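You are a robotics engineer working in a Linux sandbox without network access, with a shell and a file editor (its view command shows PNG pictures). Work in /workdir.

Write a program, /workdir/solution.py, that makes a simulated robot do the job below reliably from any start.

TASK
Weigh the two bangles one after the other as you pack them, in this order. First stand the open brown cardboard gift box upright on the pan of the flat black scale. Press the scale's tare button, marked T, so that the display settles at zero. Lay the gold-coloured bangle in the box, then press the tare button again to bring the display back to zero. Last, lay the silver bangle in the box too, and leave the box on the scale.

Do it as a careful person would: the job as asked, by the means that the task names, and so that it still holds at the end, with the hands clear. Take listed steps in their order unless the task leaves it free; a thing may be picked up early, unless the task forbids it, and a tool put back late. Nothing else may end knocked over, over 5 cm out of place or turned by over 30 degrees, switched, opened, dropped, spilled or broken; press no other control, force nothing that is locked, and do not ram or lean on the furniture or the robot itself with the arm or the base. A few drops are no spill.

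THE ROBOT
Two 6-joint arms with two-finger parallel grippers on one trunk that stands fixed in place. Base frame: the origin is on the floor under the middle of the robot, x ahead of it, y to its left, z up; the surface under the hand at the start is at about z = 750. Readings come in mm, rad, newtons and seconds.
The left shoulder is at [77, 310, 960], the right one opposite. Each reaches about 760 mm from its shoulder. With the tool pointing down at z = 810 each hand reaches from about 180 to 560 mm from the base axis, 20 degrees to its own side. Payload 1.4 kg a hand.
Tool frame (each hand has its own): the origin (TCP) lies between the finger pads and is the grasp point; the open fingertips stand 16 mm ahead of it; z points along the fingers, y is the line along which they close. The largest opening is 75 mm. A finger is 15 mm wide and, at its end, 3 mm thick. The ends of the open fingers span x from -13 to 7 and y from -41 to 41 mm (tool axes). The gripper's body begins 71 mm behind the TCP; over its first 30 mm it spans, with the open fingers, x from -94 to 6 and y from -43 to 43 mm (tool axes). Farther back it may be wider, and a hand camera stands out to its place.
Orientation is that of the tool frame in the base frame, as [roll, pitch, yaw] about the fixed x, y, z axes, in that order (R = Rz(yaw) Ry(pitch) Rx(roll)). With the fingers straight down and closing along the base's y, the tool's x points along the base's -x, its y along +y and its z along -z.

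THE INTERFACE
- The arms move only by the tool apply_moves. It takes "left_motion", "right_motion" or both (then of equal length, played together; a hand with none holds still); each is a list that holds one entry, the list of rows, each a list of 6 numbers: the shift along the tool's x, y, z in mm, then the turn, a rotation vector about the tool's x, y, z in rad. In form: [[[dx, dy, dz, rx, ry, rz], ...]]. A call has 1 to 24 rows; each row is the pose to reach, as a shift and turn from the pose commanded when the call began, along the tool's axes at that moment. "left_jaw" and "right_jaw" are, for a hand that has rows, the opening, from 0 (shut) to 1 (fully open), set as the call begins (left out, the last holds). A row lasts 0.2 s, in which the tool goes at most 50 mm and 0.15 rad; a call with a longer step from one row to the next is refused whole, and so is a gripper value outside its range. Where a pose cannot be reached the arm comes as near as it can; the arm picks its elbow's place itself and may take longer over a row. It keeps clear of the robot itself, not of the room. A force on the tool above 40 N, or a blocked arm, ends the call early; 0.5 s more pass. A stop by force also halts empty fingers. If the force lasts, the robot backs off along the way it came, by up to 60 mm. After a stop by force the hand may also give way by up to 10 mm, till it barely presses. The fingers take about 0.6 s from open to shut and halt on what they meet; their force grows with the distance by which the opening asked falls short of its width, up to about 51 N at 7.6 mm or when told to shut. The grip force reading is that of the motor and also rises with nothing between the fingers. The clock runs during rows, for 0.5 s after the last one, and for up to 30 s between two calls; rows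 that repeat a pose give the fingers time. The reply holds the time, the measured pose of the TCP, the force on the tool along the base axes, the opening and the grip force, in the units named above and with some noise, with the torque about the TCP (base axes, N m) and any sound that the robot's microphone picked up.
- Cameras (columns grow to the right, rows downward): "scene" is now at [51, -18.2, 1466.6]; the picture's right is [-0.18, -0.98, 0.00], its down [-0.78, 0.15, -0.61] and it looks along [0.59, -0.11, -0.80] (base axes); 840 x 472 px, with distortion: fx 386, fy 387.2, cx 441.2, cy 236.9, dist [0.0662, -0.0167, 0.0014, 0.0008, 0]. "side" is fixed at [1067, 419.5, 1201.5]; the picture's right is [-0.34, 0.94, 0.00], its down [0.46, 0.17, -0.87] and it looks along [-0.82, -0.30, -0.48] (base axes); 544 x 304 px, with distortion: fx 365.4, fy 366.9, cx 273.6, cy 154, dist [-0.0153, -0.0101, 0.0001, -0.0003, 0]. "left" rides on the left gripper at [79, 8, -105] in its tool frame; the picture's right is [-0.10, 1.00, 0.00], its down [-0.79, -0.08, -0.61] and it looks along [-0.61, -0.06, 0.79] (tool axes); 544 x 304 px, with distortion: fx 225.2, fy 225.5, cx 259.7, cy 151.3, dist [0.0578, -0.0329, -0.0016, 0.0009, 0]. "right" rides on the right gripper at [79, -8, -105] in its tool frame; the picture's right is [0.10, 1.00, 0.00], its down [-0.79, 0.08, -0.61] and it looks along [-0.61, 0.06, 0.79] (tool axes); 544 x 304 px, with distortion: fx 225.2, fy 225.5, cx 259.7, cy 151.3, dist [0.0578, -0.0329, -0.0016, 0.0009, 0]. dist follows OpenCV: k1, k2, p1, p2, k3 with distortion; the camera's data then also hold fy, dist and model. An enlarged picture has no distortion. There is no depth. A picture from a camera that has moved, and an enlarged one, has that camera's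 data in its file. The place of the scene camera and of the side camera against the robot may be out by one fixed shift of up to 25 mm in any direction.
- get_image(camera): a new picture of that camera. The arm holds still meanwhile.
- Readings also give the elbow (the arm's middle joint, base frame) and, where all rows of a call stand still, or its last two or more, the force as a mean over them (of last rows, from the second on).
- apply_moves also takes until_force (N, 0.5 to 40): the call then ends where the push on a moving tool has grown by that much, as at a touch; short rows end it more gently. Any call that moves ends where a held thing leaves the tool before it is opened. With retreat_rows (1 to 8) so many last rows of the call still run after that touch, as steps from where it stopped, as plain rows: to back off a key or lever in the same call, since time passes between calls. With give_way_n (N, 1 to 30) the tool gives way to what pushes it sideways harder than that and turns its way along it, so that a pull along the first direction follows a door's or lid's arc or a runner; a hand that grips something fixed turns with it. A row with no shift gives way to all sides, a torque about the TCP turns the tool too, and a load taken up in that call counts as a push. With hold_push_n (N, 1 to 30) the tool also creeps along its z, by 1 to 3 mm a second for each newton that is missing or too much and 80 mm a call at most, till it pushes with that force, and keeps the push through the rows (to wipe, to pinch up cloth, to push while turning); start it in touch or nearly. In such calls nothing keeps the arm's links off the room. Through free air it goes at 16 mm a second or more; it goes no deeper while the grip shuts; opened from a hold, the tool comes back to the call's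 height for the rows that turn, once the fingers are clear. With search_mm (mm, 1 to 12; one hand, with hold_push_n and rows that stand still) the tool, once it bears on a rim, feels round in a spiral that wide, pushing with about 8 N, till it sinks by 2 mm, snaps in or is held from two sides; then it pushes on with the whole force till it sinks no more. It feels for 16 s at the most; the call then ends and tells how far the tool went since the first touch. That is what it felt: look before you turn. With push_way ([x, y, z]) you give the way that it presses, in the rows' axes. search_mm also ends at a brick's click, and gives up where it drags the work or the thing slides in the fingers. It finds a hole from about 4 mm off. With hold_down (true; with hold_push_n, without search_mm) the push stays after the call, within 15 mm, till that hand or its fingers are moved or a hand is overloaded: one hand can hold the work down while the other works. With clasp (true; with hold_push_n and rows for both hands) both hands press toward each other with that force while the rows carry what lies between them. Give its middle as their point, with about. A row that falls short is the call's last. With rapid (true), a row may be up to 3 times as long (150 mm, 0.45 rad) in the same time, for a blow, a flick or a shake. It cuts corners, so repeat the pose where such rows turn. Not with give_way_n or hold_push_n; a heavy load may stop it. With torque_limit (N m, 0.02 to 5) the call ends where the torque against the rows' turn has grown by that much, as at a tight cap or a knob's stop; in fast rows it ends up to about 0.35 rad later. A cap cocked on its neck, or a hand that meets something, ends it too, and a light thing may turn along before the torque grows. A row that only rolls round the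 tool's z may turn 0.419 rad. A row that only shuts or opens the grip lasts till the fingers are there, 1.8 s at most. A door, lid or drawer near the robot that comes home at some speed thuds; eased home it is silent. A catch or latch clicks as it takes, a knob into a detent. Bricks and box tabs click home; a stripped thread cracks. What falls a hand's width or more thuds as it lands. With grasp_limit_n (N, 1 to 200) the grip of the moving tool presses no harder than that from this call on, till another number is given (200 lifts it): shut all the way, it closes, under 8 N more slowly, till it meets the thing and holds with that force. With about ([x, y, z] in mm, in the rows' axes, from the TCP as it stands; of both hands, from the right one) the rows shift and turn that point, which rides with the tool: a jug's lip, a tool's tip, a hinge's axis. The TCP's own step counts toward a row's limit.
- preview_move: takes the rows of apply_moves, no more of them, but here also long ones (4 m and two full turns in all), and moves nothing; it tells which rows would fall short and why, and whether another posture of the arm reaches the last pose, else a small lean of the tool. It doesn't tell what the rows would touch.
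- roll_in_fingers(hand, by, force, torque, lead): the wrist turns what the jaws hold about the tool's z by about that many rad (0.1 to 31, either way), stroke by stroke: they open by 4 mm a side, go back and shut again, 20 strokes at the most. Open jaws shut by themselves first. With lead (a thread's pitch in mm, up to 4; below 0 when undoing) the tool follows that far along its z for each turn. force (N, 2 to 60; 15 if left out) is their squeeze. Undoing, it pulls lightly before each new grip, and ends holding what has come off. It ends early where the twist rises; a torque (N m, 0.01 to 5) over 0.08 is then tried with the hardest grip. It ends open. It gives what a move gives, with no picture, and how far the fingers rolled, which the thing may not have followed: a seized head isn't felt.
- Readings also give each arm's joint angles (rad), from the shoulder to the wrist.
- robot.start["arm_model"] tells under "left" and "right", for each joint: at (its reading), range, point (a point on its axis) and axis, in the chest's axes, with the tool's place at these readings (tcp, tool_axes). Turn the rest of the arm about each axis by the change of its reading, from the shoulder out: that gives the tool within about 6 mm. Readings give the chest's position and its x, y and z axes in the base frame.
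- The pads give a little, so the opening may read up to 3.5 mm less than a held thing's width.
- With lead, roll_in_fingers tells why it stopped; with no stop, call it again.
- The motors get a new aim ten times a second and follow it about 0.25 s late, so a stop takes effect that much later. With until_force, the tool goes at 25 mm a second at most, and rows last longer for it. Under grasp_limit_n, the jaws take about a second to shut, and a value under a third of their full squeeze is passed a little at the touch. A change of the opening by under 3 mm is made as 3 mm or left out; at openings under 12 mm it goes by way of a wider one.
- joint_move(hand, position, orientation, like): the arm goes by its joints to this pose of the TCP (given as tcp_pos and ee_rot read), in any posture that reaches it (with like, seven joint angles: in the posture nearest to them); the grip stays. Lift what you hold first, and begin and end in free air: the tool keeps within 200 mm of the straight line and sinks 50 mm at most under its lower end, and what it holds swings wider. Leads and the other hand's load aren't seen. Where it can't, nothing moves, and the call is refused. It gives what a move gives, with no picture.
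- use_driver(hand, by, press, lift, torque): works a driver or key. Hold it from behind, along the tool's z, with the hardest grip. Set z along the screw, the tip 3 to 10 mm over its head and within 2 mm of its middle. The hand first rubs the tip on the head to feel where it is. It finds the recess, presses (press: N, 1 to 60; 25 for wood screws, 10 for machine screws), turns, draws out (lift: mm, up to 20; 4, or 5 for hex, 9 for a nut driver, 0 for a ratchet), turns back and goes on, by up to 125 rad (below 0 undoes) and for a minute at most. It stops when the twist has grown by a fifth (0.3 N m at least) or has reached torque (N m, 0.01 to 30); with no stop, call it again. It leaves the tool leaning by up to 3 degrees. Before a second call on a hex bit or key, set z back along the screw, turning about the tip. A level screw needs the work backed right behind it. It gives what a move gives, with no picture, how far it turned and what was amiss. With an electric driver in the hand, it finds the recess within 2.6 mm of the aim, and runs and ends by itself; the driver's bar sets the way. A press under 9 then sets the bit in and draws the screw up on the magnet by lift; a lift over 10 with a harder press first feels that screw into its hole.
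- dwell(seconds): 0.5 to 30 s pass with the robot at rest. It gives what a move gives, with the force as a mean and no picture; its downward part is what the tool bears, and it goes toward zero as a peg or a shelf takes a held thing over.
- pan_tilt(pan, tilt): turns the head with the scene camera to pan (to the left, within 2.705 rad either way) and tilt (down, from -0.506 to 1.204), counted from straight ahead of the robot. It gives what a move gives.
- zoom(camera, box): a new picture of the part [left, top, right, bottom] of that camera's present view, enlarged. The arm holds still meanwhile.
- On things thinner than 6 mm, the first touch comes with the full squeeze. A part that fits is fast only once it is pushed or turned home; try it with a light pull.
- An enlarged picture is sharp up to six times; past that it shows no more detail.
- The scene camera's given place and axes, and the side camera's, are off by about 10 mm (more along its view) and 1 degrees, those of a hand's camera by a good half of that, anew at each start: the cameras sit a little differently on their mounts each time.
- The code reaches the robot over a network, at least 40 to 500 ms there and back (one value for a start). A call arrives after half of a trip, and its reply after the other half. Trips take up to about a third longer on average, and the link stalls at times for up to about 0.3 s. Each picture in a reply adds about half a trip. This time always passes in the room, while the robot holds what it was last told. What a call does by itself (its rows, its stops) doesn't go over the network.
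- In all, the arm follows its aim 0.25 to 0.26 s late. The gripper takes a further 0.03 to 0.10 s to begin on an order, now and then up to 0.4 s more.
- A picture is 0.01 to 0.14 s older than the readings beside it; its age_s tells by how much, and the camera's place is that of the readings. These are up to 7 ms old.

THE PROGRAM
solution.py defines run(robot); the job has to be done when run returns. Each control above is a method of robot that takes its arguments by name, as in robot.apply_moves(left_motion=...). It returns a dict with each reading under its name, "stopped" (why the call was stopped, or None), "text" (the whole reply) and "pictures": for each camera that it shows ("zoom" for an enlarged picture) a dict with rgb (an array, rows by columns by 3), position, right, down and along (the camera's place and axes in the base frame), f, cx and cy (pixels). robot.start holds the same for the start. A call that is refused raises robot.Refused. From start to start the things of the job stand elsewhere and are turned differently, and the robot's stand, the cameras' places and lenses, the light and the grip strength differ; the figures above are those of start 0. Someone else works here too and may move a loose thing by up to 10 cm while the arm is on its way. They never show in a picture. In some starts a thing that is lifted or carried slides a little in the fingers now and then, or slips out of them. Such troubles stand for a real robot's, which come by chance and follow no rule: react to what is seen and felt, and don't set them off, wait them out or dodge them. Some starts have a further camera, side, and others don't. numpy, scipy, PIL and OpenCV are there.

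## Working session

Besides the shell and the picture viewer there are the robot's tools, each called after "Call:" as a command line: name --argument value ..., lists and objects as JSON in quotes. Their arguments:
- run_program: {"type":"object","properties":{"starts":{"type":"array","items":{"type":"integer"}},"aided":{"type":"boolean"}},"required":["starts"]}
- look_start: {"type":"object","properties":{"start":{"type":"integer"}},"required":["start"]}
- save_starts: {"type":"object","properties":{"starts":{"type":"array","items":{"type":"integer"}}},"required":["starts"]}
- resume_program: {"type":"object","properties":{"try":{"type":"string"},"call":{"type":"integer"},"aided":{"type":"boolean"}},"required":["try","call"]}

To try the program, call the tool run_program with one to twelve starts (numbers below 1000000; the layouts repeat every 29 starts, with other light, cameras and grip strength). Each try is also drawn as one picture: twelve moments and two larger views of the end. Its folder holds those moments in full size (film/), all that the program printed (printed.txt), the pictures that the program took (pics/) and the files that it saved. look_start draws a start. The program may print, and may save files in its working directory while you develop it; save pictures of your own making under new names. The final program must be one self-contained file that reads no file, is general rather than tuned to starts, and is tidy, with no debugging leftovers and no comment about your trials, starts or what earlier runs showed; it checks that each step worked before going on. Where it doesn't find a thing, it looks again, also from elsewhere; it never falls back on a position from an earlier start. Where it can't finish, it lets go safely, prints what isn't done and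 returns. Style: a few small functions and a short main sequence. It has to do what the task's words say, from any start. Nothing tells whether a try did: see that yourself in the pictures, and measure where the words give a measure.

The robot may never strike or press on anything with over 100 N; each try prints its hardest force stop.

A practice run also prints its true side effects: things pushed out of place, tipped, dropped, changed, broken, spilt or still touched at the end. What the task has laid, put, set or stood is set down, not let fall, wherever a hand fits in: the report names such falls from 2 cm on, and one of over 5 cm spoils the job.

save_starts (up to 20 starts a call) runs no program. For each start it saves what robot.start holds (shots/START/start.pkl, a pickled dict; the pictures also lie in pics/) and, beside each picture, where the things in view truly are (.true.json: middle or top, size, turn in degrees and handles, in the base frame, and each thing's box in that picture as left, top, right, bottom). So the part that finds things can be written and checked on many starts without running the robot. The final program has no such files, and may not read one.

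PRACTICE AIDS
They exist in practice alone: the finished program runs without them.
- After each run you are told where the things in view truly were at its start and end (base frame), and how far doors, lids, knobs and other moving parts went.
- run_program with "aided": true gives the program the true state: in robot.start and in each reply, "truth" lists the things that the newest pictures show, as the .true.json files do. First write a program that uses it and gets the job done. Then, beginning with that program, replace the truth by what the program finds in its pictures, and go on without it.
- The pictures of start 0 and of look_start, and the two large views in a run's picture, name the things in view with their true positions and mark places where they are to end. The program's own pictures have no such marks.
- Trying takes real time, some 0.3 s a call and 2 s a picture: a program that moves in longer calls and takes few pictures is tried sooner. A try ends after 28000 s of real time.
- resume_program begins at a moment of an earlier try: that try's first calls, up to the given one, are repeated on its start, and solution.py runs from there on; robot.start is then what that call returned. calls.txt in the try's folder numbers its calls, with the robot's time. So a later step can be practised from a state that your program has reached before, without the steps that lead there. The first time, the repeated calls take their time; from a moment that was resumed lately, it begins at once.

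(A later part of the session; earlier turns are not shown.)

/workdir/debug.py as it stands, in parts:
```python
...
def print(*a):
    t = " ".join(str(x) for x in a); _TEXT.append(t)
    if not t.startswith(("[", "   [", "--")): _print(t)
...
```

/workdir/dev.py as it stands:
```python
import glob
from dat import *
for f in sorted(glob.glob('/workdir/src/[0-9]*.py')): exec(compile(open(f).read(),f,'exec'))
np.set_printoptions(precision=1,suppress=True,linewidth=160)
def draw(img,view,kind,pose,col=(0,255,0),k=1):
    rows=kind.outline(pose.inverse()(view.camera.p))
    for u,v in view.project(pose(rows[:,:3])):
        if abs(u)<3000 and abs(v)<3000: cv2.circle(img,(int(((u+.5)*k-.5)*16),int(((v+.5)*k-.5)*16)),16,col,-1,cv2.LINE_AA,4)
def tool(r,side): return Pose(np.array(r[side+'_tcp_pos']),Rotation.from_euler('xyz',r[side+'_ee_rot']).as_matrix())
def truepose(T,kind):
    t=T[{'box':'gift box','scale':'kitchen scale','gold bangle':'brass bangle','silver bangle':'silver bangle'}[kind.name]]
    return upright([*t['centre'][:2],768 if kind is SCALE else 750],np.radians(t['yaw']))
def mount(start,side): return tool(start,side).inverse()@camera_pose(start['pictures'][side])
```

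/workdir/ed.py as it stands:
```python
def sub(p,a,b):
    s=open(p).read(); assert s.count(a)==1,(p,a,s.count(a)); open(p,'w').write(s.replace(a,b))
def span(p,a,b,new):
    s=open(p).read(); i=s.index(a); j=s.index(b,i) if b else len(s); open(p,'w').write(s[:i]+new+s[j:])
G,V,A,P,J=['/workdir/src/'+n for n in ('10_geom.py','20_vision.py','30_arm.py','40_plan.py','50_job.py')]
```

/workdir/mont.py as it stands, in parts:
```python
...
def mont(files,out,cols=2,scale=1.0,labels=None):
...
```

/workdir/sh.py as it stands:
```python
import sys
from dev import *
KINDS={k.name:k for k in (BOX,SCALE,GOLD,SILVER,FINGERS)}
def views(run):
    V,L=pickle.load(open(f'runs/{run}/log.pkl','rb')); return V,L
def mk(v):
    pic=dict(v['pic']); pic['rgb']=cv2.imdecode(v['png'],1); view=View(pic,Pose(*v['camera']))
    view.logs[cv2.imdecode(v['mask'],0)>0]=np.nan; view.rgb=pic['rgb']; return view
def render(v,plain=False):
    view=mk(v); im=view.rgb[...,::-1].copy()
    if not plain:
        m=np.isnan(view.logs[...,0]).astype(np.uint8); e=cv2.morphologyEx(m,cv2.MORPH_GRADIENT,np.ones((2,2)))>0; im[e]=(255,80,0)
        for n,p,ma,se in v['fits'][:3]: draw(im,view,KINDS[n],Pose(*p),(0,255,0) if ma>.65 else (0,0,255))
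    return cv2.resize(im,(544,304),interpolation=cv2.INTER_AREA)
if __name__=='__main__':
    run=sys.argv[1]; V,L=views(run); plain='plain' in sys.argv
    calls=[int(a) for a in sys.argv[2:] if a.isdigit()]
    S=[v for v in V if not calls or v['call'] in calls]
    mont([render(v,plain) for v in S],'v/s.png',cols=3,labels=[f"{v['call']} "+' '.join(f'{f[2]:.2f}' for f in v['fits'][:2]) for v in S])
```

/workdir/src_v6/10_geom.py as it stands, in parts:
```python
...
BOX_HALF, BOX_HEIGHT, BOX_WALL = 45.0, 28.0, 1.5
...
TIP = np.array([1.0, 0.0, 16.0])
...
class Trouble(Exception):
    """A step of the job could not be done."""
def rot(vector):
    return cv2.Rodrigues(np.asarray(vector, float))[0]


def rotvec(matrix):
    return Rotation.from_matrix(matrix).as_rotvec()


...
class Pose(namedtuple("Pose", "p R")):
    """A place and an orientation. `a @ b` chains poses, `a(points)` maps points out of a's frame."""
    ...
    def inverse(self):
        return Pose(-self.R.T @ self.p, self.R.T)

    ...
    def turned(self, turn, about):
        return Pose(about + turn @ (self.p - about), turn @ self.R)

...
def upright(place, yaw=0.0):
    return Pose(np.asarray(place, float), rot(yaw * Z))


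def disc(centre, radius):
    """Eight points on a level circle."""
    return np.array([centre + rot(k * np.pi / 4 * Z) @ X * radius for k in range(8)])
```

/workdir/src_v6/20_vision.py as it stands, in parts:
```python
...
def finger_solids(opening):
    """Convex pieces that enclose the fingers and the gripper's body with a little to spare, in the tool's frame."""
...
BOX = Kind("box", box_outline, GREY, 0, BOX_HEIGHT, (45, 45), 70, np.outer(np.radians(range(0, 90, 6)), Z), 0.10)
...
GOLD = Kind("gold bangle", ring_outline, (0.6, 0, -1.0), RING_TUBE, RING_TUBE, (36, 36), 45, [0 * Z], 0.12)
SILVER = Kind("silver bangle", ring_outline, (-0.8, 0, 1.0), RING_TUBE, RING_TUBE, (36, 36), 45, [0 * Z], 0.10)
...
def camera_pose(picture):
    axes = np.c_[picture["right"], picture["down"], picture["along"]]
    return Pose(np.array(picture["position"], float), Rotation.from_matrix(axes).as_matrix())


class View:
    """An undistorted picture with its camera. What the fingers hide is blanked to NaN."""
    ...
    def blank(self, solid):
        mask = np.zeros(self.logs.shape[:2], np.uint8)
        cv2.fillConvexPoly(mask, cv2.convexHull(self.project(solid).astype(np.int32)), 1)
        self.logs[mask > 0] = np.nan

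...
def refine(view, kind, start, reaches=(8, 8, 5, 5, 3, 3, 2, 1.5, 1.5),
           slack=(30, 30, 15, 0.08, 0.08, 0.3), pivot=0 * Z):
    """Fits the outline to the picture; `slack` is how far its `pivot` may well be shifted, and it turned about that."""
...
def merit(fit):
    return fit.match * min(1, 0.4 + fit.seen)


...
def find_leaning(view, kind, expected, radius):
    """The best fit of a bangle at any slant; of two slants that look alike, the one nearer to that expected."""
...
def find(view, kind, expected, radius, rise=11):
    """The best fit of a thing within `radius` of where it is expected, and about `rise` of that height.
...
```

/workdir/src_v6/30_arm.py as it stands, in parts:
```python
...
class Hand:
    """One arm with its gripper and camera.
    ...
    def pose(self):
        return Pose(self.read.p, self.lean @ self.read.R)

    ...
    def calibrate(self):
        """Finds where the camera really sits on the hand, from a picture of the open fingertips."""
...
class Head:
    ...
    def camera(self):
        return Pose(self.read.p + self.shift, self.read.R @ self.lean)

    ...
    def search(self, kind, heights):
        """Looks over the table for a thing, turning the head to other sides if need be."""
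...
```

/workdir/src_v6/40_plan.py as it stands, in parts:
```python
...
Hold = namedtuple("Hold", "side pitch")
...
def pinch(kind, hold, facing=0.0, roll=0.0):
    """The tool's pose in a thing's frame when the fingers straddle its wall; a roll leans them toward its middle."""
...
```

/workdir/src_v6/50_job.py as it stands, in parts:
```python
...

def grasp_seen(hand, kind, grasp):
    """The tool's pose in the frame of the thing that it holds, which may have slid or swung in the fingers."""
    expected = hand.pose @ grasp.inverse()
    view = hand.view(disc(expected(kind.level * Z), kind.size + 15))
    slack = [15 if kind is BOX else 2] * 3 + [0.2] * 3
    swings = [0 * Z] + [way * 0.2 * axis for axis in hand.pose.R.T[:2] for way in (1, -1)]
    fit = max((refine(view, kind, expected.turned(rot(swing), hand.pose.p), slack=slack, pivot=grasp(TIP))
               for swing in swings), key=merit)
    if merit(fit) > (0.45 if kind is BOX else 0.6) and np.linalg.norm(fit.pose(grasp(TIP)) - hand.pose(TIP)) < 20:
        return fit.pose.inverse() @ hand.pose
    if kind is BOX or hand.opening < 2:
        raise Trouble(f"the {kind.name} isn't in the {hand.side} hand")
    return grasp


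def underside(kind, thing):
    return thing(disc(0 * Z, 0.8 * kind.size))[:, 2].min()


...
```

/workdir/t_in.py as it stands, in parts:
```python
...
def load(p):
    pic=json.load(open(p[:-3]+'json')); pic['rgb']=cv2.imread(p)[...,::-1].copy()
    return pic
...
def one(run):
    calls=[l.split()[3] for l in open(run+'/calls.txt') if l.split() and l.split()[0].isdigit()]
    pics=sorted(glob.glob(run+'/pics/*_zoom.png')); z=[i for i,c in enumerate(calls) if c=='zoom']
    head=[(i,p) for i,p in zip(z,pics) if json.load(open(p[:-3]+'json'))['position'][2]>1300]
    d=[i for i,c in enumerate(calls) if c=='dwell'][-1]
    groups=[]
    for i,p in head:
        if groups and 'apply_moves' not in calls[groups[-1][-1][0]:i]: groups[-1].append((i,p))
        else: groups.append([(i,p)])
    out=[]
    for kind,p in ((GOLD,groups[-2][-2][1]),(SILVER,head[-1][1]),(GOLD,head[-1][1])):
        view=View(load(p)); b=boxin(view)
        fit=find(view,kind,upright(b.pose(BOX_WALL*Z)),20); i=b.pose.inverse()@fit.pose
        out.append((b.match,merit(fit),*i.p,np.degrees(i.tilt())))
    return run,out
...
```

```bash
cd /workdir && python3 - <<'E'
from ed import *
sub('t_in.py',"fit=find(view,kind,upright(b.pose(BOX_WALL*Z)),20)","fit=find_leaning(view,kind,upright(b.pose(BOX_WALL*Z)),20)")
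sub('t_in.py',",(GOLD,head[-1][1])):",",(SILVER,groups[-2][-2][1])):")
E
time python3 t_in.py
```

```text
016_start203 [0.96 0.72 0.75 1.89 5.58 0.9 ] [ 0.94  1.1  15.    7.27 -2.74  1.83] [  0.96   0.43  -2.6  -15.66  10.92  28.83]
016_start205 [ 0.96  0.79 -0.73 -0.94  6.33  0.47] [ 0.95  1.1   7.86  5.2  -2.54  0.46] [ 0.96  0.24  6.63 -2.25  6.67  2.85]
016_start207 [ 0.96  0.98 -4.81 -3.29  7.2   0.56] [0.95 1.08 4.63 2.34 2.74 2.13] [ 0.96  0.22  3.21 -7.33  3.31  1.47]
016_start209 [ 1.    0.96 -0.37 -0.36  3.29  0.06] [ 0.99  1.1   4.58 -4.54  2.12  0.17] [ 1.    0.37 -4.81 -6.18 15.64 17.45]
016_start211 [ 0.95  0.72  2.54 -1.01  3.85  0.94] [  0.95   1.05   2.97 -11.23  -1.25   1.27] [  0.95   0.42  -2.51 -16.34  11.35  29.54]
016_start213 [ 0.95  0.87 -3.43  2.76  8.44  0.91] [ 0.96  1.08  9.64  6.01 -1.71  2.85] [ 0.95  0.31  4.51 -1.29  7.75  3.55]
016_start215 [ 0.85  0.8  -4.47  2.47  1.55  0.49] [ 0.84  1.1   5.5  -2.52  1.6   0.62] [0.85 0.26 3.33 0.87 0.91 0.9 ]
016_start217 [  0.98   0.92 -13.18   3.59  26.01   3.28] [ 0.98  1.1   7.84 -6.33  1.32  0.33] [ 0.98  0.37 -1.8  -8.64 12.43 16.05]
016_start219 [ 0.97  0.8  -9.23 -2.22 16.18  1.64] [ 0.96  1.1   6.95 -2.15  0.07  0.61] [ 0.97  0.4  15.29 -5.94 11.41 30.09]
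016_start221 [ 0.63  0.82 -2.68  3.38  9.07  1.15] [ 0.83  0.97  3.9  11.29 25.59  3.08] [  0.63   0.31  -6.69 -13.41   2.75  18.44]
016_start223 [  0.97   0.81 -13.52  -5.94  14.96   1.42] [ 0.93  1.05  1.77  5.99 -2.6   0.46] [ 0.97  0.26  0.72 -4.31  2.31  1.63]
016_start225 [ 0.85  0.71 -4.85  4.49  4.35  1.48] [0.84 0.93 1.19 0.53 0.33 0.65] [  0.85   0.28  21.16  -3.62 -10.88  17.77]
017_start204 [ 0.96  0.78 -7.7  -2.98 11.42  0.92] [ 0.96  1.1   7.49 -5.56  1.75  0.42] [ 0.96  0.31  6.95 -2.41  2.06  1.84]
017_start206 [ 0.98  0.77 -4.15  2.27  9.72  0.66] [ 0.98  1.1  10.75  1.12 -2.41  0.82] [ 0.98  0.2   5.6  -2.23  3.71  1.33]
017_start208 [ 0.96  0.68  5.99 -1.99  5.1   0.46] [0.94 1.1  7.09 2.35 1.83 0.05] [ 0.96  0.21 -9.07 -4.88  2.97  1.08]
017_start210 [ 0.96  0.82 -1.59  8.54  2.68  1.16] [ 0.96  1.1   5.81 -7.13  0.28  8.65] [ 0.96  0.35 16.58 -3.42 -9.24 32.73]
017_start212 [0.96 0.69 3.76 1.29 4.74 1.29] [  0.93   1.07   6.59 -10.    -5.12   0.59] [ 0.96  0.28  6.34 -7.69  2.42  0.88]
017_start214 [ 0.96  0.91 -2.87  3.34  3.58  0.87] [ 0.96  1.1   4.76 -4.95  0.32  0.66] [ 0.96  0.4  10.92 -0.14  8.86 34.96]
017_start224 [ 0.96  0.92 -3.78  0.79  8.49  0.42] [ 0.96  1.08  9.73  5.36 -2.29  2.88] [  0.96   0.28  -1.16 -19.4    0.41  17.91]
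017_start226 [ 0.95  0.79  6.52 -0.41  9.05  0.39] [ 0.24  0.23 -1.39 -3.75 -0.93  1.61] [ 0.95  0.23 -7.13 -4.06  4.35  1.57]
017_start227 [0.96 0.7  2.19 0.6  4.31 1.09] [ 0.95  1.1  11.48  6.55 -3.35  0.74] [  0.96   0.4   -2.66 -13.56  13.78  29.26]
017_start228 [  1.     0.93 -11.48  -0.71  22.62   2.96] [ 1.    1.1   8.14 -1.22 -0.46  0.54] [ 1.    0.41 12.6  -4.62 16.11 31.05]
017_start229 [0.96 0.73 2.09 3.3  1.76 1.11] [ 0.95  1.1   6.42 -4.94 -1.78  0.45] [ 0.96  0.24  4.41 -4.65  2.45  0.69]
017_start231 [ 0.9   0.83 -3.94 -2.57  9.75  0.63] [0.87 1.1  9.23 0.74 2.89 0.31] [ 0.9   0.39 16.09 -3.24  3.18 19.  ]
030_start232 [ 0.96  0.72 -0.32  0.98  5.4   0.94] [ 0.94  1.1   4.3  -9.55 -1.06  0.83] [  0.96   0.4   -2.74 -13.51  13.19  27.28]
030_start234 [ 0.96  0.83  2.86  3.51 13.7   0.97] [ 0.95  1.04  8.09  4.03 -3.35  1.68] [ 0.96  0.21  6.41  2.84 -0.98  2.86]
030_start236 [ 0.95  0.98 -5.17 -2.2   7.1   0.66] [ 0.94  1.    5.47  2.35 -1.17  3.83] [  0.95   0.34  -5.12 -15.25  15.54  28.51]
030_start238 [ 0.99  0.84 -1.32 -1.8   6.55  0.05] [ 0.98  1.1   7.05  1.82 -2.71  1.29] [0.99 0.27 6.38 0.47 3.35 0.94]
030_start240 [ 0.97  0.76  4.25 14.87 21.96  1.7 ] [ 0.95  0.98  6.93  3.06 -2.01  1.24] [ 0.97  0.26  8.13 -5.8   3.32  1.85]
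030_start242 [ 0.95  0.86 -4.07  1.08  6.12  0.38] [ 0.95  1.05 10.57  6.91 -7.36  2.36] [  0.95   0.36  -1.71 -15.49   1.73  17.1 ]
030_start244 [ 0.87  0.82 -4.98  0.81  1.15  1.11] [ 0.87  1.1   3.02 -0.02  1.21  0.53] [0.87 0.19 3.41 2.03 1.18 0.76]
030_start246 [ 0.98  0.87 -1.87 -4.08  6.24  0.35] [ 0.99  1.1   6.44 -0.29  1.98  0.51] [ 0.98  0.43 14.88 -5.66 11.82 30.12]
030_start252 [ 0.95  0.77 -8.17 -0.73  8.49  0.2 ] [ 0.94  1.05  0.95  6.17 -2.19  0.36] [ 0.95  0.24 -0.25 -4.    0.72  1.17]
030_start254 [ 0.99  0.74 -1.01  1.36 -0.55  0.82] [ 0.98  0.93  3.13  2.99 -3.74  1.45] [0.99 0.25 4.91 4.1  1.54 2.36]
030_start255 [ 0.96  0.73  4.3   2.51 10.76  0.68] [ 0.93  1.05  2.2  -7.67 -0.14  0.46] [  0.96   0.22 -10.2   -4.24   4.08   0.47]
030_start258 [ 0.96  0.68  4.37 -1.12 -3.51  2.4 ] [ 0.94  1.1   5.33 -7.28 -2.    1.09] [ 0.96  0.28  5.5  -6.65  1.04  1.44]
036_start233 [ 0.96  0.9  -3.57  6.92 16.93  2.  ] [ 0.97  1.1   8.24 -2.    0.06  1.  ] [ 0.96  0.23  3.42 -2.48  0.72  2.25]
036_start235 [ 0.96  0.73  3.75 -3.08  1.79  0.83] [ 0.95  1.1   9.02  1.23 -1.76  0.75] [  0.96   0.36  -2.75 -15.43  13.29  29.94]
036_start237 [ 0.96  0.83  4.49  3.48 14.36  1.63] [ 0.94  1.05 16.77  4.36 -3.96  0.59] [ 0.96  0.22 -6.11 -3.06  5.92  1.72]
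036_start239 [ 0.97  0.9   2.59 -3.57  0.12  1.16] [ 0.97  1.1   8.42 -9.02  0.54  1.46] [ 0.97  0.26 -3.83 -1.23  1.37  1.15]
036_start241 [ 0.96  0.69  3.61 -2.55 -1.88  2.14] [ 0.95  1.08  7.79  3.66 -0.74  0.72] [ 0.96  0.27  5.92 -5.67  2.89  1.67]
036_start243 [ 0.96  0.88 -3.91  2.09  0.75  1.03] [ 0.96  1.08  1.7  -6.76  3.09  0.81] [ 0.96  0.38 11.7  -7.29 -4.47 30.63]
036_start245 [  0.91   0.67   0.58 -23.73   9.43  30.35] [ 0.91  0.92  3.53 -1.2   4.2  18.3 ] [  0.91   0.34  -3.81 -27.97   6.68  28.98]
036_start247 [ 0.95  0.89 -4.17 -2.27  7.24  0.43] [ 0.94  1.07  4.08 -0.02  2.55  2.5 ] [ 0.95  0.24  4.1  -5.31  4.8   2.2 ]
036_start248 [ 0.79  0.7  -0.77  6.1   7.42  3.1 ] [  0.81   1.08 -15.11   3.03  36.24   4.6 ] [ 0.79  0.31 -3.84 -1.69 14.13 14.86]
036_start249 [ 0.91  0.77 -9.58  3.   18.07  1.45] [ 0.91  0.95  8.73  7.13 -3.61  1.04] [ 0.91  0.27  5.59 -5.83  3.75  1.56]
036_start250 [ 0.96  0.86 -2.83  2.23  9.97  1.46] [ 0.96  1.08 12.32  9.66 -3.1   9.27] [ 0.96  0.28  3.96 -0.97  8.09  1.5 ]
036_start251 [ 0.96  0.73  4.25 -2.91  0.59  0.89] [ 0.94  1.03 18.46  3.27 -6.05  0.76] [  0.96   0.25 -11.06 -16.24  -0.51  30.37]
real	3m5.770s
user	5m35.492s
sys	0m0.524s
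```

```bash
cd /workdir && cp -r src src_v6b 2>/dev/null; python3 - <<'E'
from ed import *
span(J,'def grasp_seen(','def underside(','''def grasp_seen(hand, kind, grasp):
    """The tool's pose in the frame of the thing that it holds, which may have slid or swung in the fingers."""
    expected, tip = hand.pose @ grasp.inverse(), hand.pose(TIP)
    view = hand.view(disc(expected(kind.level * Z), kind.size + 15))
    slack = [15 if kind is BOX else 2] * 3 + [0.2] * 3
    for steps in (1,) if kind is BOX else (1, 8):
        swings = [0.2 * hand.pose.R @ [x, y, 0] for x in range(-8, 9) for y in range(-4, 5) if abs(x) + abs(y) <= steps]
        fit = max((refine(view, kind, expected.turned(rot(swing), tip), slack=slack, pivot=grasp(TIP))
                   for swing in swings), key=merit)
        if merit(fit) > (0.45 if kind is BOX else 0.6) and np.linalg.norm(fit.pose(grasp(TIP)) - tip) < 20:
            return fit.pose.inverse() @ hand.pose
    if kind is BOX or hand.opening < 2:
        raise Trouble(f"the {kind.name} isn't in the {hand.side} hand")
    return grasp


''')
E
cat > t_fb.py <<'E'
from sh import *
import time,json
S=[('012_start117', 87), ('012_start126', 84), ('015_start118', 142), ('015_start118', 145), ('015_start120', 222), ('015_start120', 225), ('015_start148', 138), ('035_start258', 131)]
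ims=[];lab=[]
class H: pass
def test(view,pose,kind,grasp,name):
    h=H(); h.pose=pose; h.view=lambda pts:view; h.opening=5; h.side='x'
    t=time.process_time(); g=grasp_seen(h,kind,grasp); t=time.process_time()-t
    ring=pose@g.inverse(); f=refine(view,kind,ring,reaches=(1.5,))
    im=view.rgb[...,::-1].copy(); draw(im,view,kind,ring)
    ims.append(cv2.resize(im,(544,304))); lab.append(f"{name} m{merit(f):.2f} {'OLD' if g is grasp else ''} {np.degrees(rotvec((grasp.inverse()@g).R)).round()} {t:.1f}s")
for r,c in S:
    V,L=views(r); v=[v for v in V if v['call']==c][0]
    rep=[x[2] for x in L if x[0]==c][0]; view=mk(v); kind=KINDS[v['fits'][0][0]]
    side=min(('left','right'),key=lambda s:np.linalg.norm(np.array(rep[s+'_tcp_pos'])-view.camera.p))
    exp=Pose(*v['args'][0][1]); rd=tool(rep,side)
    raw=camera_pose(v['pic']); pose=Pose(rd.p,view.camera.R@raw.R.T@rd.R)
    test(view,pose,kind,exp.inverse()@pose,f'{r[4:]} {c}')
run='runs/036_start245'
calls=[l.split()[3] for l in open(run+'/calls.txt') if l.split() and l.split()[0].isdigit()]
pics=dict(zip([i+1 for i,c in enumerate(calls) if c=='zoom'],sorted(glob.glob(run+'/pics/*_zoom.png'))))
st=pickle.load(open('shots/245/start.pkl','rb'))
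class R:
    start=st
    def zoom(s,camera,box):
        p=sorted(glob.glob(run+'/pics/*_zoom.png'))[1]; pic=json.load(open(p[:-3]+'json')); pic['rgb']=cv2.imread(p)[...,::-1].copy(); return {'pictures':{'zoom':pic}}
hand=Hand(R(),'right'); m0=hand.mount; hand.calibrate(); print(hand.calibrated)
for c in (150,152,155):
    p=pics[c]; pic=json.load(open(p[:-3]+'json')); pic['rgb']=cv2.imread(p)[...,::-1].copy()
    pose=camera_pose(pic)@m0.inverse(); view=View(pic,pose@hand.mount); view.rgb=pic['rgb']
    for s in finger_solids(5): view.blank(pose(s))
    test(view,pose,SILVER,pinch(SILVER,Hold(-1,0)),f'245 {c}')
mont(ims,'v/s.png',cols=3,labels=lab); print('\n'.join(lab))
E
python3 t_fb.py
```

```text
Traceback (most recent call last):
  File "/workdir/t_fb.py", line 15, in <module>
    side=min(('left','right'),key=lambda s:np.linalg.norm(np.array(rep[s+'_tcp_pos'])-view.camera.p))
  File "/workdir/t_fb.py", line 15, in <lambda>
    side=min(('left','right'),key=lambda s:np.linalg.norm(np.array(rep[s+'_tcp_pos'])-view.camera.p))
                                                                   ~~~^^^^^^^^^^^^^^
KeyError: 'left_tcp_pos'
```

View /workdir/v/s.png

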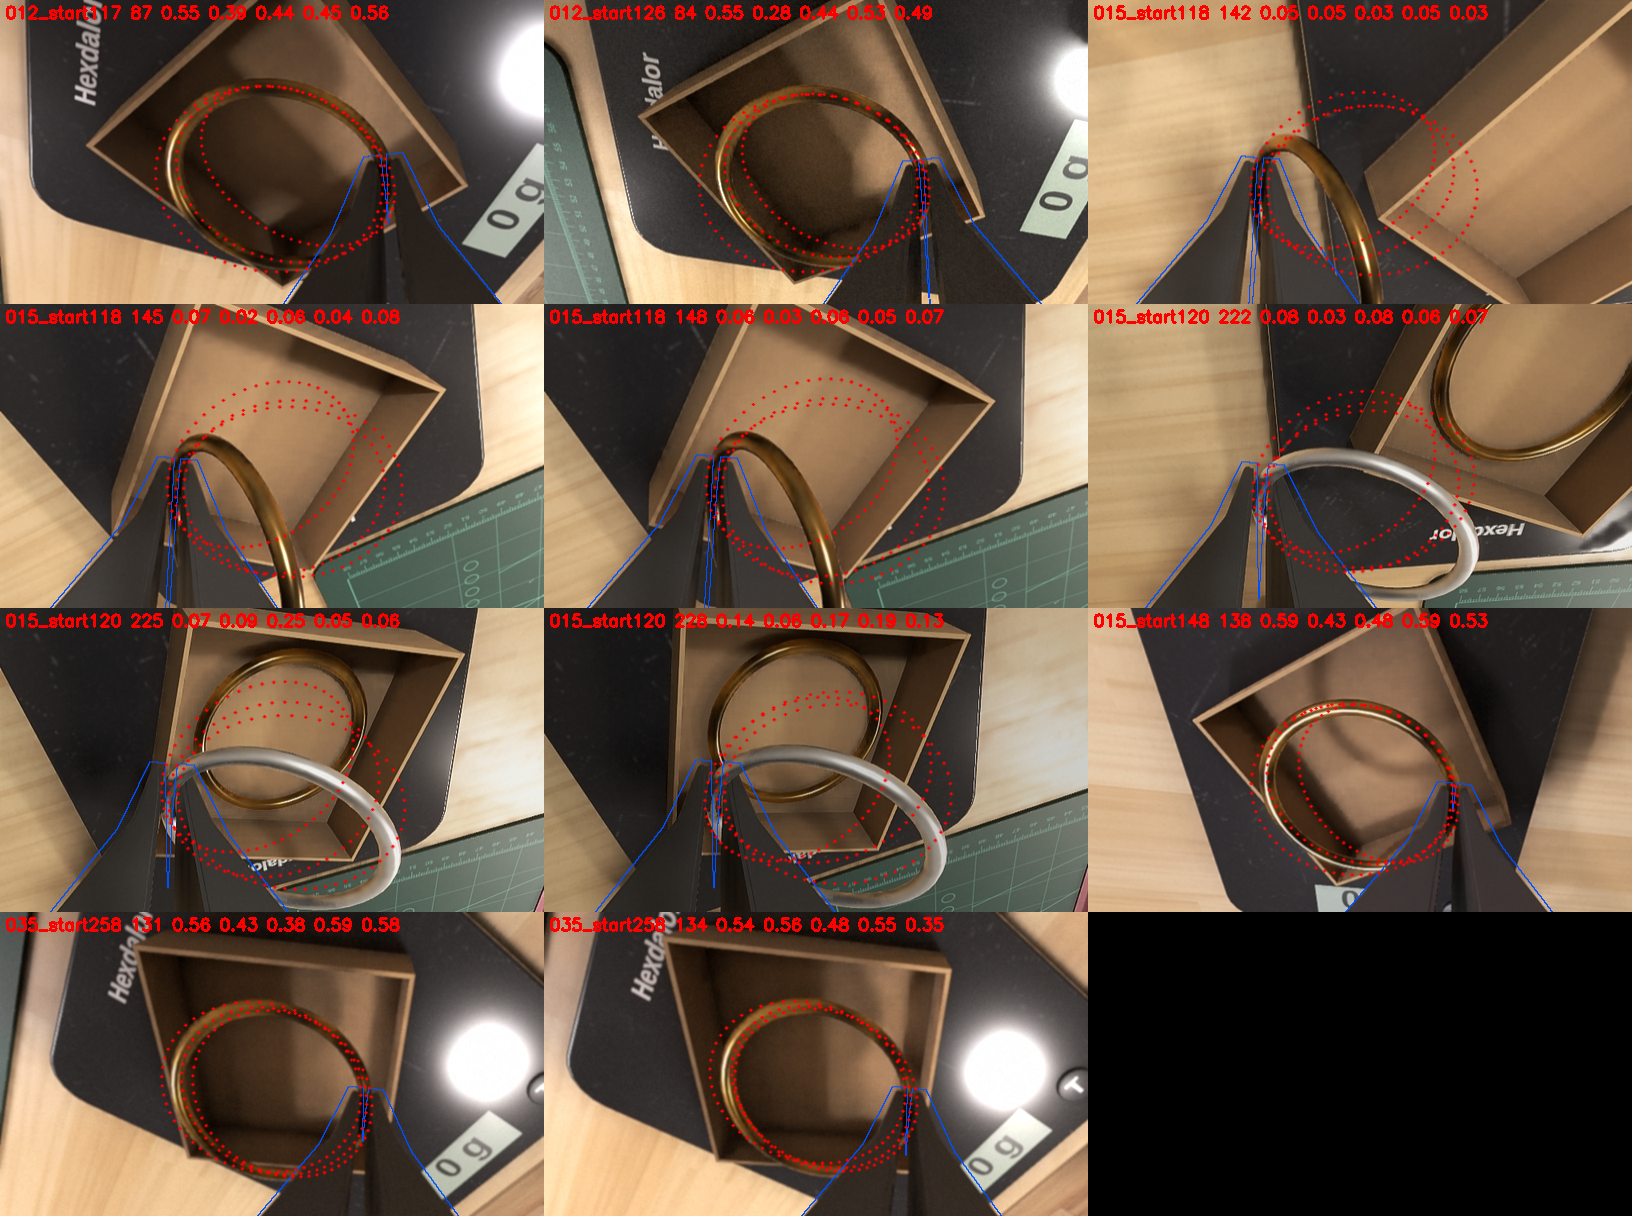

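```bash
cd /workdir && sed -i "s/rep=\[x\[2\] for x in L if x\[0\]==c\]\[0\]/rep=[x[2] for x in L if x[0]<=c and 'left_tcp_pos' in x[2]][-1]/" t_fb.py && python3 t_fb.py
```

```text
True
start117 87 m0.50 OLD [0. 0. 0.] 2.6s
start126 84 m0.51 OLD [0. 0. 0.] 2.6s
start118 142 m0.01 OLD [0. 0. 0.] 2.6s
start118 145 m0.00 OLD [0. 0. 0.] 2.7s
start120 222 m0.02 OLD [0. 0. 0.] 2.9s
start120 225 m0.74  [ 19. -22.  -7.] 2.7s
start148 138 m0.59  [ 0. -1. -2.] 0.1s
start258 131 m0.61  [3. 1. 1.] 0.1s
245 150 m1.00  [-0. -0. -1.] 0.1s
245 152 m0.03 OLD [0. 0. 0.] 3.1s
245 155 m0.68  [40. -0. -3.] 2.9s
```

View /workdir/v/s.png

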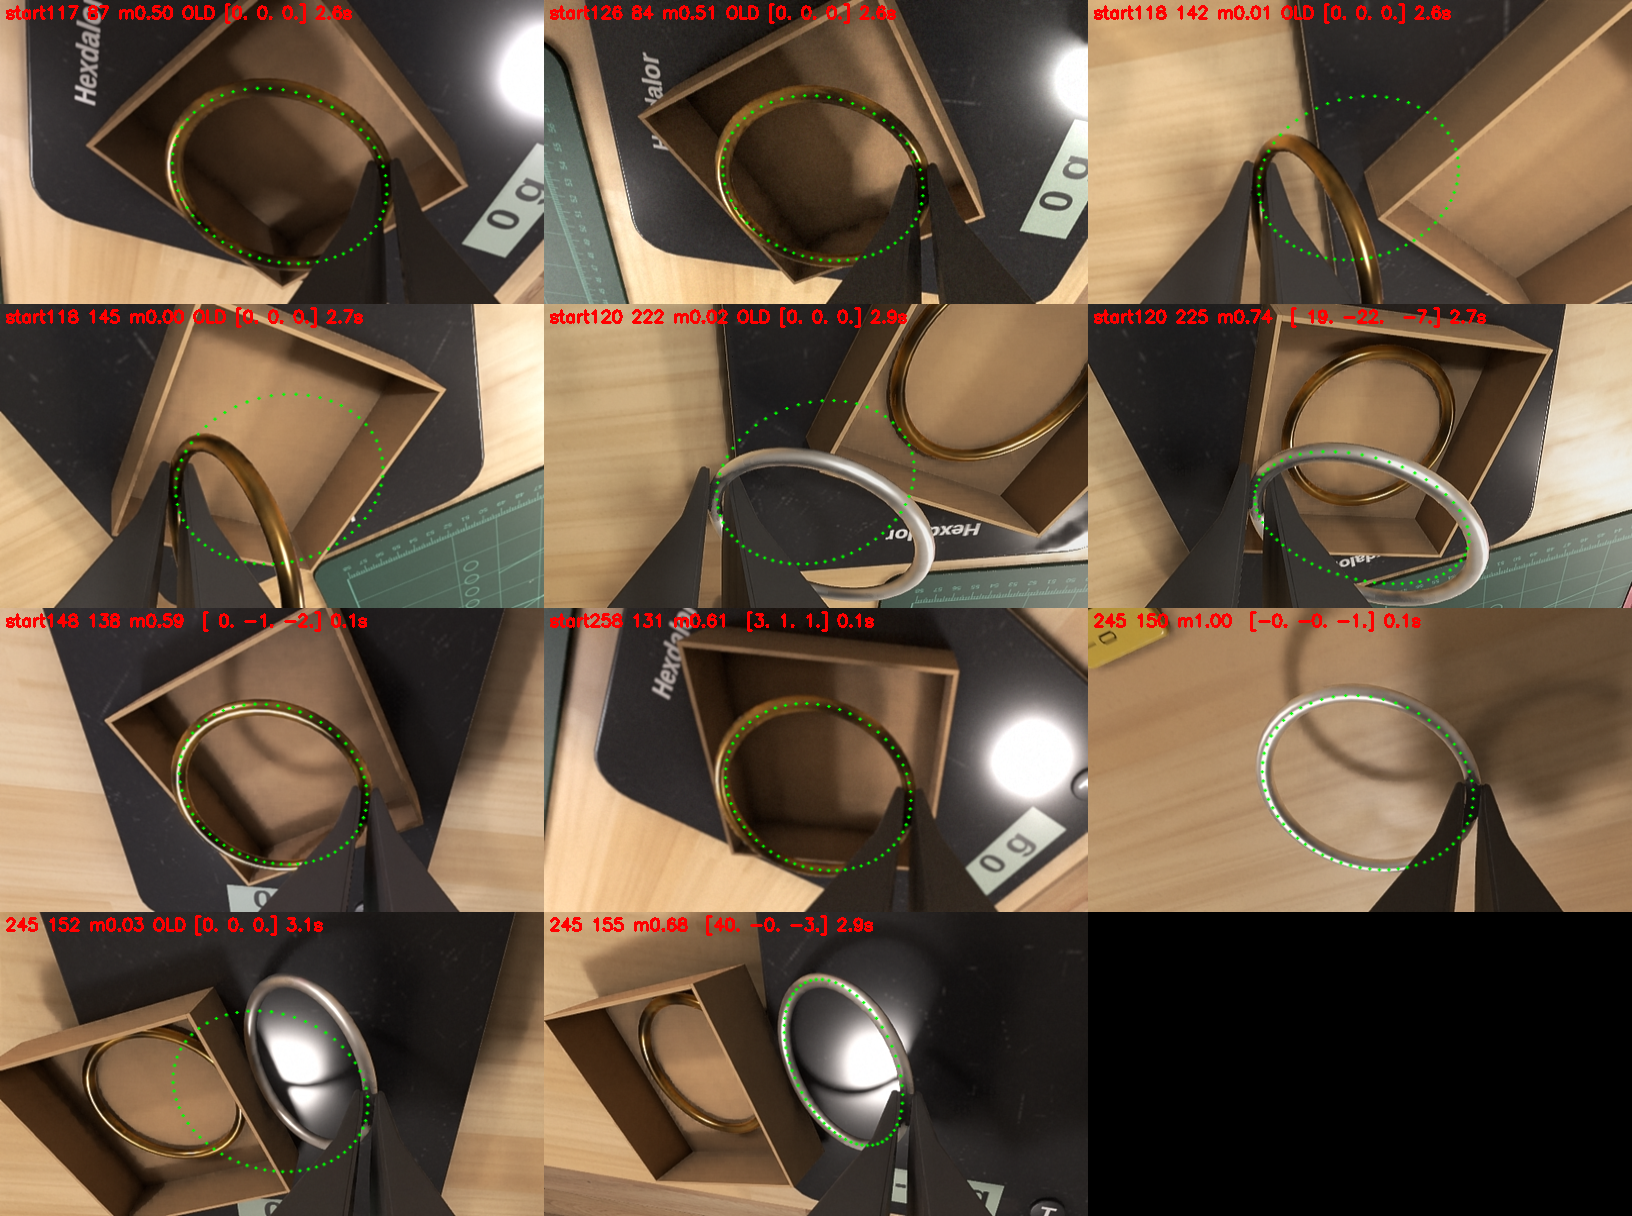

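```bash
cd /workdir && cat > t_wide.py <<'E'
from sh import *
import time,json,re
from multiprocessing import Pool
def allfits(view,pose,kind,grasp):
    expected,tip=pose@grasp.inverse(),pose(TIP)
    out=[]
    for x in range(-8,9):
        for y in range(-4,5):
            if abs(x)+abs(y)<=8:
                f=refine(view,kind,expected.turned(rot(0.2*pose.R@[x,y,0]),tip),slack=[2]*3+[.2]*3,pivot=grasp(TIP))
                out.append((merit(f),f.seen,np.degrees(np.arccos(np.clip(f.pose.R[:,2]@expected.R[:,2],-1,1))),x,y,np.linalg.norm(f.pose(grasp(TIP))-tip)))
    return np.array(out)
def one(a):
    r,c=a
    V,L=views(r); v=[v for v in V if v['call']==c][0]
    rep=[x[2] for x in L if x[0]<=c and 'left_tcp_pos' in x[2]][-1]; view=mk(v); kind=KINDS[v['fits'][0][0]]
    side=min(('left','right'),key=lambda s:np.linalg.norm(np.array(rep[s+'_tcp_pos'])-view.camera.p))
    exp=Pose(*v['args'][0][1]); rd=tool(rep,side)
    raw=camera_pose(v['pic']); pose=Pose(rd.p,view.camera.R@raw.R.T@rd.R)
    o=allfits(view,pose,kind,exp.inverse()@pose)
    near,far=o[o[:,2]<15],o[o[:,2]>=15]
    return r,c,kind.name,near[near[:,0].argmax()],far[far[:,0].argmax()]
if __name__=='__main__':
    S=[]
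    for f in sorted(glob.glob('runs/01[35]*/debug.txt')+glob.glob('runs/035*/debug.txt')):
        kind=None
        for l in open(f):
            if l.startswith('-- transfer'): kind=l.split()[2]
            m=re.search(r'\[(\d+)\] held shift',l)
            if m and kind!='box': S.append((f.split('/')[1],int(m[1])))
    np.set_printoptions(precision=2,suppress=True,linewidth=200)
    with Pool(2) as P:
        for r in P.imap(one,S): print(*r,flush=True)
E
time python3 t_wide.py > wide.txt; awk '{print}' wide.txt | cut -c5-150 | head -130
```

```text
start136 75 gold bangle [0.97 0.65 1.52 1.   1.   0.79] [ 0.52  0.52 55.48  3.   -4.    0.49]
start136 77 gold bangle [0.87 0.65 0.22 1.   1.   0.48] [ 0.64  0.53 71.08  4.   -4.    0.75]
start136 125 silver bangle [ 1.    0.72  1.26 -1.   -1.    1.07] [ 0.68  0.58 60.39 -4.   -4.    1.42]
start136 127 silver bangle [ 1.    0.72  1.29 -2.    1.    0.33] [ 0.63  0.57 61.85 -4.   -4.    1.29]
start136 130 silver bangle [ 1.    0.73  0.75 -1.    0.    0.23] [ 0.73  0.58 63.23 -4.   -4.    1.87]
start141 83 gold bangle [ 1.    0.7   0.98 -2.    1.    0.55] [ 0.61  0.52 67.1  -4.   -4.    0.78]
start141 85 gold bangle [ 0.94  0.7   0.31 -1.    0.    0.64] [ 0.62  0.52 65.44 -4.   -4.    0.33]
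start141 88 gold bangle [0.91 0.7  0.38 0.   1.   0.17] [ 0.57  0.52 65.36 -4.   -4.    0.14]
start141 143 silver bangle [ 1.    0.67  2.51 -2.   -1.    0.65] [ 0.59  0.47 67.87  5.   -3.    0.44]
start141 145 silver bangle [1.   0.67 0.92 1.   1.   0.19] [ 0.61  0.57 45.69  0.   -4.    1.77]
start142 79 gold bangle [ 1.    0.67  0.25 -1.    2.    0.73] [ 0.6   0.5  73.1  -5.   -3.    0.34]
start142 81 gold bangle [0.72 0.67 1.33 0.   1.   0.29] [ 0.5   0.62 25.59  1.   -3.    0.74]
start142 133 silver bangle [ 1.    0.67  0.69 -1.   -1.    0.82] [ 0.66  0.5  72.64 -4.   -4.    0.15]
start142 135 silver bangle [ 1.    0.67  0.82 -1.   -1.    0.46] [ 0.61  0.48 70.42 -5.   -3.    0.47]
start143 91 gold bangle [1.   0.65 0.36 0.   1.   1.06] [ 0.71  0.52 67.9  -5.   -3.    0.79]
start143 94 gold bangle [0.83 0.67 4.61 0.   0.   0.41] [ 0.7   0.55 73.18 -4.   -4.    1.02]
start143 97 gold bangle [ 0.91  0.67  0.66 -1.   -1.    0.2 ] [ 0.6   0.52 71.55 -5.   -3.    0.31]
start143 153 silver bangle [ 1.    0.7   1.78 -1.   -1.    0.84] [ 0.64  0.53 61.13 -4.   -4.    1.05]
start143 156 silver bangle [ 0.99  0.7   0.23  0.   -1.    0.3 ] [ 0.64  0.53 55.85 -4.   -3.    0.29]
start143 159 silver bangle [ 0.97  0.72  0.78  1.   -2.    0.46] [ 0.64  0.55 58.98 -4.   -4.    0.38]
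start144 92 gold bangle [ 1.    0.68  1.63 -1.   -1.    0.74] [ 0.67  0.53 67.28 -4.   -4.    1.73]
start144 94 gold bangle [ 0.93  0.68  0.85 -1.    0.    0.64] [ 0.66  0.55 63.56 -4.   -4.    0.45]
start144 147 silver bangle [ 1.    0.67  1.   -1.   -1.    1.05] [ 0.66  0.5  66.89 -5.   -3.    0.48]
start144 149 silver bangle [ 0.9   0.67  1.26 -1.    0.    0.54] [ 0.68  0.5  64.99 -4.   -4.    0.29]
start144 152 silver bangle [ 1.    0.68  2.64 -1.    2.    0.71] [ 0.67  0.5  61.91 -4.   -4.    0.3 ]
start148 82 gold bangle [1.   0.65 0.99 1.   1.   0.48] [ 0.72  0.53 68.78 -4.   -4.    1.12]
start148 84 gold bangle [0.82 0.67 5.33 0.   0.   0.13] [ 0.72  0.53 72.11 -5.   -3.    0.54]
start148 136 silver bangle [ 1.    0.63  1.03 -1.   -1.    0.67] [ 0.66  0.5  64.94 -5.   -3.    0.68]
start148 138 silver bangle [ 0.89  0.63  1.39 -1.   -1.    0.74] [ 0.67  0.63 16.66  1.   -3.    1.15]
start154 89 gold bangle [ 1.    0.68  0.47 -1.   -1.    0.73] [ 0.68  0.5  65.64 -5.   -3.    0.42]
start154 91 gold bangle [ 1.    0.68  0.29 -1.   -1.    0.45] [ 0.66  0.5  67.85 -5.   -3.    0.83]
start154 143 silver bangle [ 1.    0.67  0.78 -1.   -1.    0.62] [ 0.64  0.48 64.56 -5.   -3.    0.54]
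start154 145 silver bangle [ 0.9   0.67  5.47 -1.    1.    0.34] [ 0.62  0.48 64.41 -5.   -3.    0.34]
start165 83 gold bangle [ 0.89  0.67  4.28 -1.    1.    0.78] [ 0.52  0.52 67.55  4.   -4.    0.65]
start165 85 gold bangle [0.8  0.68 2.09 0.   1.   0.23] [ 0.58  0.67 16.19 -1.    1.    2.15]
start165 145 silver bangle [ 1.    0.72  2.12 -1.   -1.    0.74] [ 0.68  0.57 64.27 -4.   -4.    1.17]
start165 147 silver bangle [ 1.    0.72  1.11 -2.    1.    0.23] [ 0.61  0.55 65.24 -4.   -4.    0.98]
start167 77 gold bangle [1.   0.72 2.62 0.   0.   1.39] [ 0.66  0.55 60.71 -4.   -4.    1.41]
start167 79 gold bangle [0.71 0.72 0.84 0.   0.   0.43] [ 0.53  0.55 60.35 -4.   -4.    1.64]
start167 125 silver bangle [ 1.    0.7   0.56 -2.    1.    1.14] [ 0.67  0.53 56.9  -4.   -3.    0.83]
start167 127 silver bangle [ 1.   0.7  0.4 -2.   1.   0.6] [ 0.65  0.55 59.64 -4.   -4.    0.78]
start167 130 silver bangle [ 1.    0.72  0.87 -2.    1.    0.24] [ 0.7   0.55 63.91 -4.   -4.    0.72]
start168 79 gold bangle [ 0.98  0.68  2.37 -1.    1.    1.52] [ 0.5   0.52 61.81 -3.   -4.    0.81]
start168 81 gold bangle [1.   0.68 0.68 0.   0.   0.41] [ 0.54  0.65 16.77  2.    0.    1.29]
start168 134 silver bangle [ 1.    0.68  3.66 -1.    0.    0.75] [ 0.63  0.5  67.7  -5.   -3.    0.58]
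start168 136 silver bangle [ 0.9   0.7   0.65 -1.    0.    0.7 ] [ 0.67  0.5  71.56 -5.   -3.    0.56]
start169 80 gold bangle [0.99 0.65 2.35 1.   2.   0.95] [ 0.61  0.53 65.87 -4.   -4.    0.73]
start169 84 gold bangle [0.77 0.67 4.73 0.   1.   0.95] [ 0.49  0.5  73.84 -5.   -3.    0.43]
start169 138 silver bangle [ 1.    0.67  1.33 -1.   -1.    0.82] [ 0.62  0.52 65.86 -4.   -4.    0.4 ]
start169 140 silver bangle [ 1.    0.65  0.78  1.   -2.    0.75] [ 0.62  0.52 67.3  -4.   -4.    0.54]
start170 82 gold bangle [ 1.    0.67  2.34 -1.    1.    0.72] [ 0.6   0.5  66.5   5.   -3.    0.35]
start170 84 gold bangle [0.62 0.65 1.04 0.   0.   0.36] [ 0.5   0.68 23.09 -1.    2.    2.47]
start170 136 silver bangle [ 1.    0.68  1.62 -1.   -1.    1.07] [ 0.65  0.52 61.62 -4.   -4.    0.66]
start170 138 silver bangle [ 1.    0.68  1.48 -1.    0.    0.57] [ 0.66  0.52 57.32 -3.   -4.    0.63]
start116 107 gold bangle [ 1.    0.67  0.65 -1.    0.    0.56] [ 0.7   0.53 70.43 -4.   -4.    1.27]
start116 138 gold bangle [ 0.19  0.67 11.64 -1.    1.    0.7 ] [ 0.92  0.67 21.03  1.    0.    0.82]
start116 141 gold bangle [ 0.75  0.67  0.31 -1.   -1.    0.24] [ 0.57  0.7  63.88 -2.   -4.    1.04]
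start116 193 silver bangle [ 1.    0.68  1.3  -1.   -1.    0.52] [ 0.65  0.53 61.93 -4.   -4.    0.62]
start116 220 silver bangle [ 1.    0.7   0.94 -2.   -1.    0.66] [ 0.63  0.55 61.67  4.   -4.    1.39]
start116 222 silver bangle [ 1.    0.7   2.51 -2.   -1.    0.59] [ 0.72  0.58 66.63  4.   -4.    0.71]
start118 114 gold bangle [ 1.    0.63  3.96 -1.    0.    0.62] [ 0.73  0.53 66.28  4.   -4.    1.38]
start118 142 gold bangle [ 0.06  0.65 10.38 -1.    0.    0.35] [ 0.55  0.2  63.52 -6.    0.    0.39]
start118 145 gold bangle [ 0.07  0.67 11.26  0.   -1.    0.5 ] [ 0.6   0.2  63.41 -6.    0.    0.68]
start118 148 gold bangle [ 0.07  0.67 11.61  0.   -1.    0.51] [ 0.56  0.2  63.42 -6.    0.    0.59]
start118 198 silver bangle [ 1.    0.68  0.83 -1.   -1.    0.31] [ 0.71  0.52 64.13 -5.   -3.    0.73]
start118 228 silver bangle [ 1.    0.68  0.84 -1.   -1.    0.49] [ 0.71  0.53 64.25 -5.   -3.    0.93]
start118 230 silver bangle [0.98 0.68 0.81 1.   0.   0.19] [ 0.65  0.53 63.96 -4.   -4.    0.49]
start120 109 gold bangle [ 0.95  0.7   0.51 -1.    2.    0.85] [ 0.58  0.58 61.97 -3.   -4.    1.57]
start120 140 gold bangle [0.97 0.65 1.64 0.   0.   0.86] [ 0.55  0.53 57.99 -3.   -4.    1.3 ]
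start120 142 gold bangle [0.99 0.65 1.71 1.   1.   0.31] [ 0.77  0.53 73.28 -4.   -4.    0.84]
start120 192 silver bangle [ 1.    0.65  1.61 -1.   -1.    1.05] [ 0.69  0.52 66.85 -5.   -3.    0.32]
start120 222 silver bangle [0.08 0.63 2.35 0.   0.   0.45] [ 0.52  0.57 28.26  0.    2.    1.17]
start120 225 silver bangle [ 0.1   0.62 12.36  0.    1.    0.29] [ 0.74  0.57 28.8  -2.    2.    0.95]
start120 228 silver bangle [ 0.21  0.63 11.53  0.    1.    0.17] [ 0.67  0.55 27.65 -2.    2.    0.63]
start148 104 gold bangle [ 1.    0.65  0.8  -1.    1.    0.58] [ 0.7   0.52 68.43 -5.   -3.    1.02]
start148 136 gold bangle [ 0.87  0.68  1.21 -1.    1.    0.95] [ 0.63  0.6  51.39  2.   -4.    1.08]
start148 138 gold bangle [0.61 0.7  0.63 0.   0.   0.41] [ 0.58  0.72 17.1  -1.    2.    0.95]
start148 189 silver bangle [ 1.    0.63  0.99 -1.   -1.    0.62] [ 0.67  0.5  64.33 -5.   -3.    0.46]
start148 219 silver bangle [ 0.47  0.67  6.21 -1.    0.    1.46] [ 0.98  0.63 21.66  2.    2.    1.07]
start148 222 silver bangle [ 0.95  0.63  3.08 -1.   -1.    0.36] [ 0.67  0.7  55.77 -1.   -4.    0.97]
start154 112 gold bangle [ 1.    0.7   0.35 -2.   -1.    0.96] [ 0.67  0.53 60.51  4.   -4.    1.19]
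start154 166 silver bangle [ 1.    0.68  0.41 -2.   -1.    0.62] [ 0.67  0.53 62.26  4.   -4.    0.85]
start154 199 silver bangle [ 0.93  0.67  0.59 -1.   -1.    0.66] [ 0.64  0.48 64.48 -5.   -3.    0.69]
start154 202 silver bangle [ 0.93  0.67  1.31 -1.    0.    0.4 ] [ 0.68  0.52 67.25 -4.   -4.    1.19]
start165 114 gold bangle [0.88 0.67 4.14 0.   1.   0.78] [ 0.44  0.52 69.03  4.   -4.    0.57]
start165 148 gold bangle [ 0.92  0.73  3.15 -1.    1.    1.09] [ 0.68  0.55 55.59 -4.   -3.    0.66]
start165 150 gold bangle [0.67 0.75 4.02 1.   0.   0.62] [ 0.61  0.55 66.98 -4.   -4.    0.99]
start165 198 silver bangle [ 1.    0.72  0.81 -1.   -1.    0.85] [ 0.68  0.57 63.32 -4.   -4.    0.96]
start165 228 silver bangle [ 0.42  0.63 13.94 -1.    1.    0.51] [ 1.    0.62 16.16  0.    0.    2.08]
start165 231 silver bangle [ 1.    0.62  0.12 -1.   -2.    0.54] [ 0.4   0.47 23.24  2.   -2.    1.46]
start167 107 gold bangle [ 1.    0.72  1.33  0.   -2.    1.52] [ 0.69  0.55 60.66 -4.   -4.    1.37]
start167 137 gold bangle [ 0.97  0.62 12.4   0.    1.    3.89] [ 0.58  0.6  17.    2.    1.    0.25]
start167 141 gold bangle [0.85 0.6  1.28 0.   1.   0.26] [ 0.43  0.62 62.91 -4.    4.    0.51]
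start167 144 gold bangle [0.85 0.6  0.98 0.   2.   0.48] [ 0.33  0.53 21.39  1.   -2.    0.49]
start167 190 silver bangle [ 1.    0.72  0.67 -1.   -1.    1.07] [ 0.68  0.57 60.5  -4.   -4.    1.94]
start167 218 silver bangle [ 0.54  0.72 13.79 -1.    2.    1.27] [ 0.98  0.58 20.52 -2.   -2.    1.77]
start167 221 silver bangle [ 0.97  0.65  5.2   0.   -2.    0.61] [ 0.76  0.68 42.98  2.   -3.    1.85]
start169 107 gold bangle [1.   0.67 3.5  1.   2.   1.08] [ 0.61  0.53 66.16 -4.   -4.    0.91]
start169 136 gold bangle [ 0.99  0.7  13.72  0.   -1.    0.48] [ 0.65  0.73 62.73 -1.   -4.    1.81]
start169 139 gold bangle [0.77 0.72 4.39 0.   1.   0.61] [ 0.55  0.63 51.89  1.   -4.    1.81]
start169 193 silver bangle [ 1.    0.67  1.09 -1.    1.    0.98] [ 0.62  0.52 64.26 -5.   -3.    0.61]
start258 129 gold bangle [ 0.95  0.7   3.94  0.   -2.    1.36] [ 0.7   0.58 62.43  4.   -4.    2.14]
start258 131 gold bangle [0.61 0.7  3.04 0.   1.   0.22] [ 0.6   0.57 67.45  4.   -4.    1.58]
start258 134 gold bangle [ 0.55  0.68  6.97 -1.    1.    0.14] [ 0.57  0.63 60.16  4.   -4.    0.9 ]
start258 189 silver bangle [ 1.    0.68  0.67 -2.   -1.    0.63] [ 0.66  0.55 59.25  4.   -4.    1.17]
start258 191 silver bangle [ 1.    0.68  1.32 -1.   -2.    1.01] [ 0.7   0.53 56.75  4.   -3.    0.3 ]
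real	2m22.443s
user	4m32.136s
sys	0m1.806s
```

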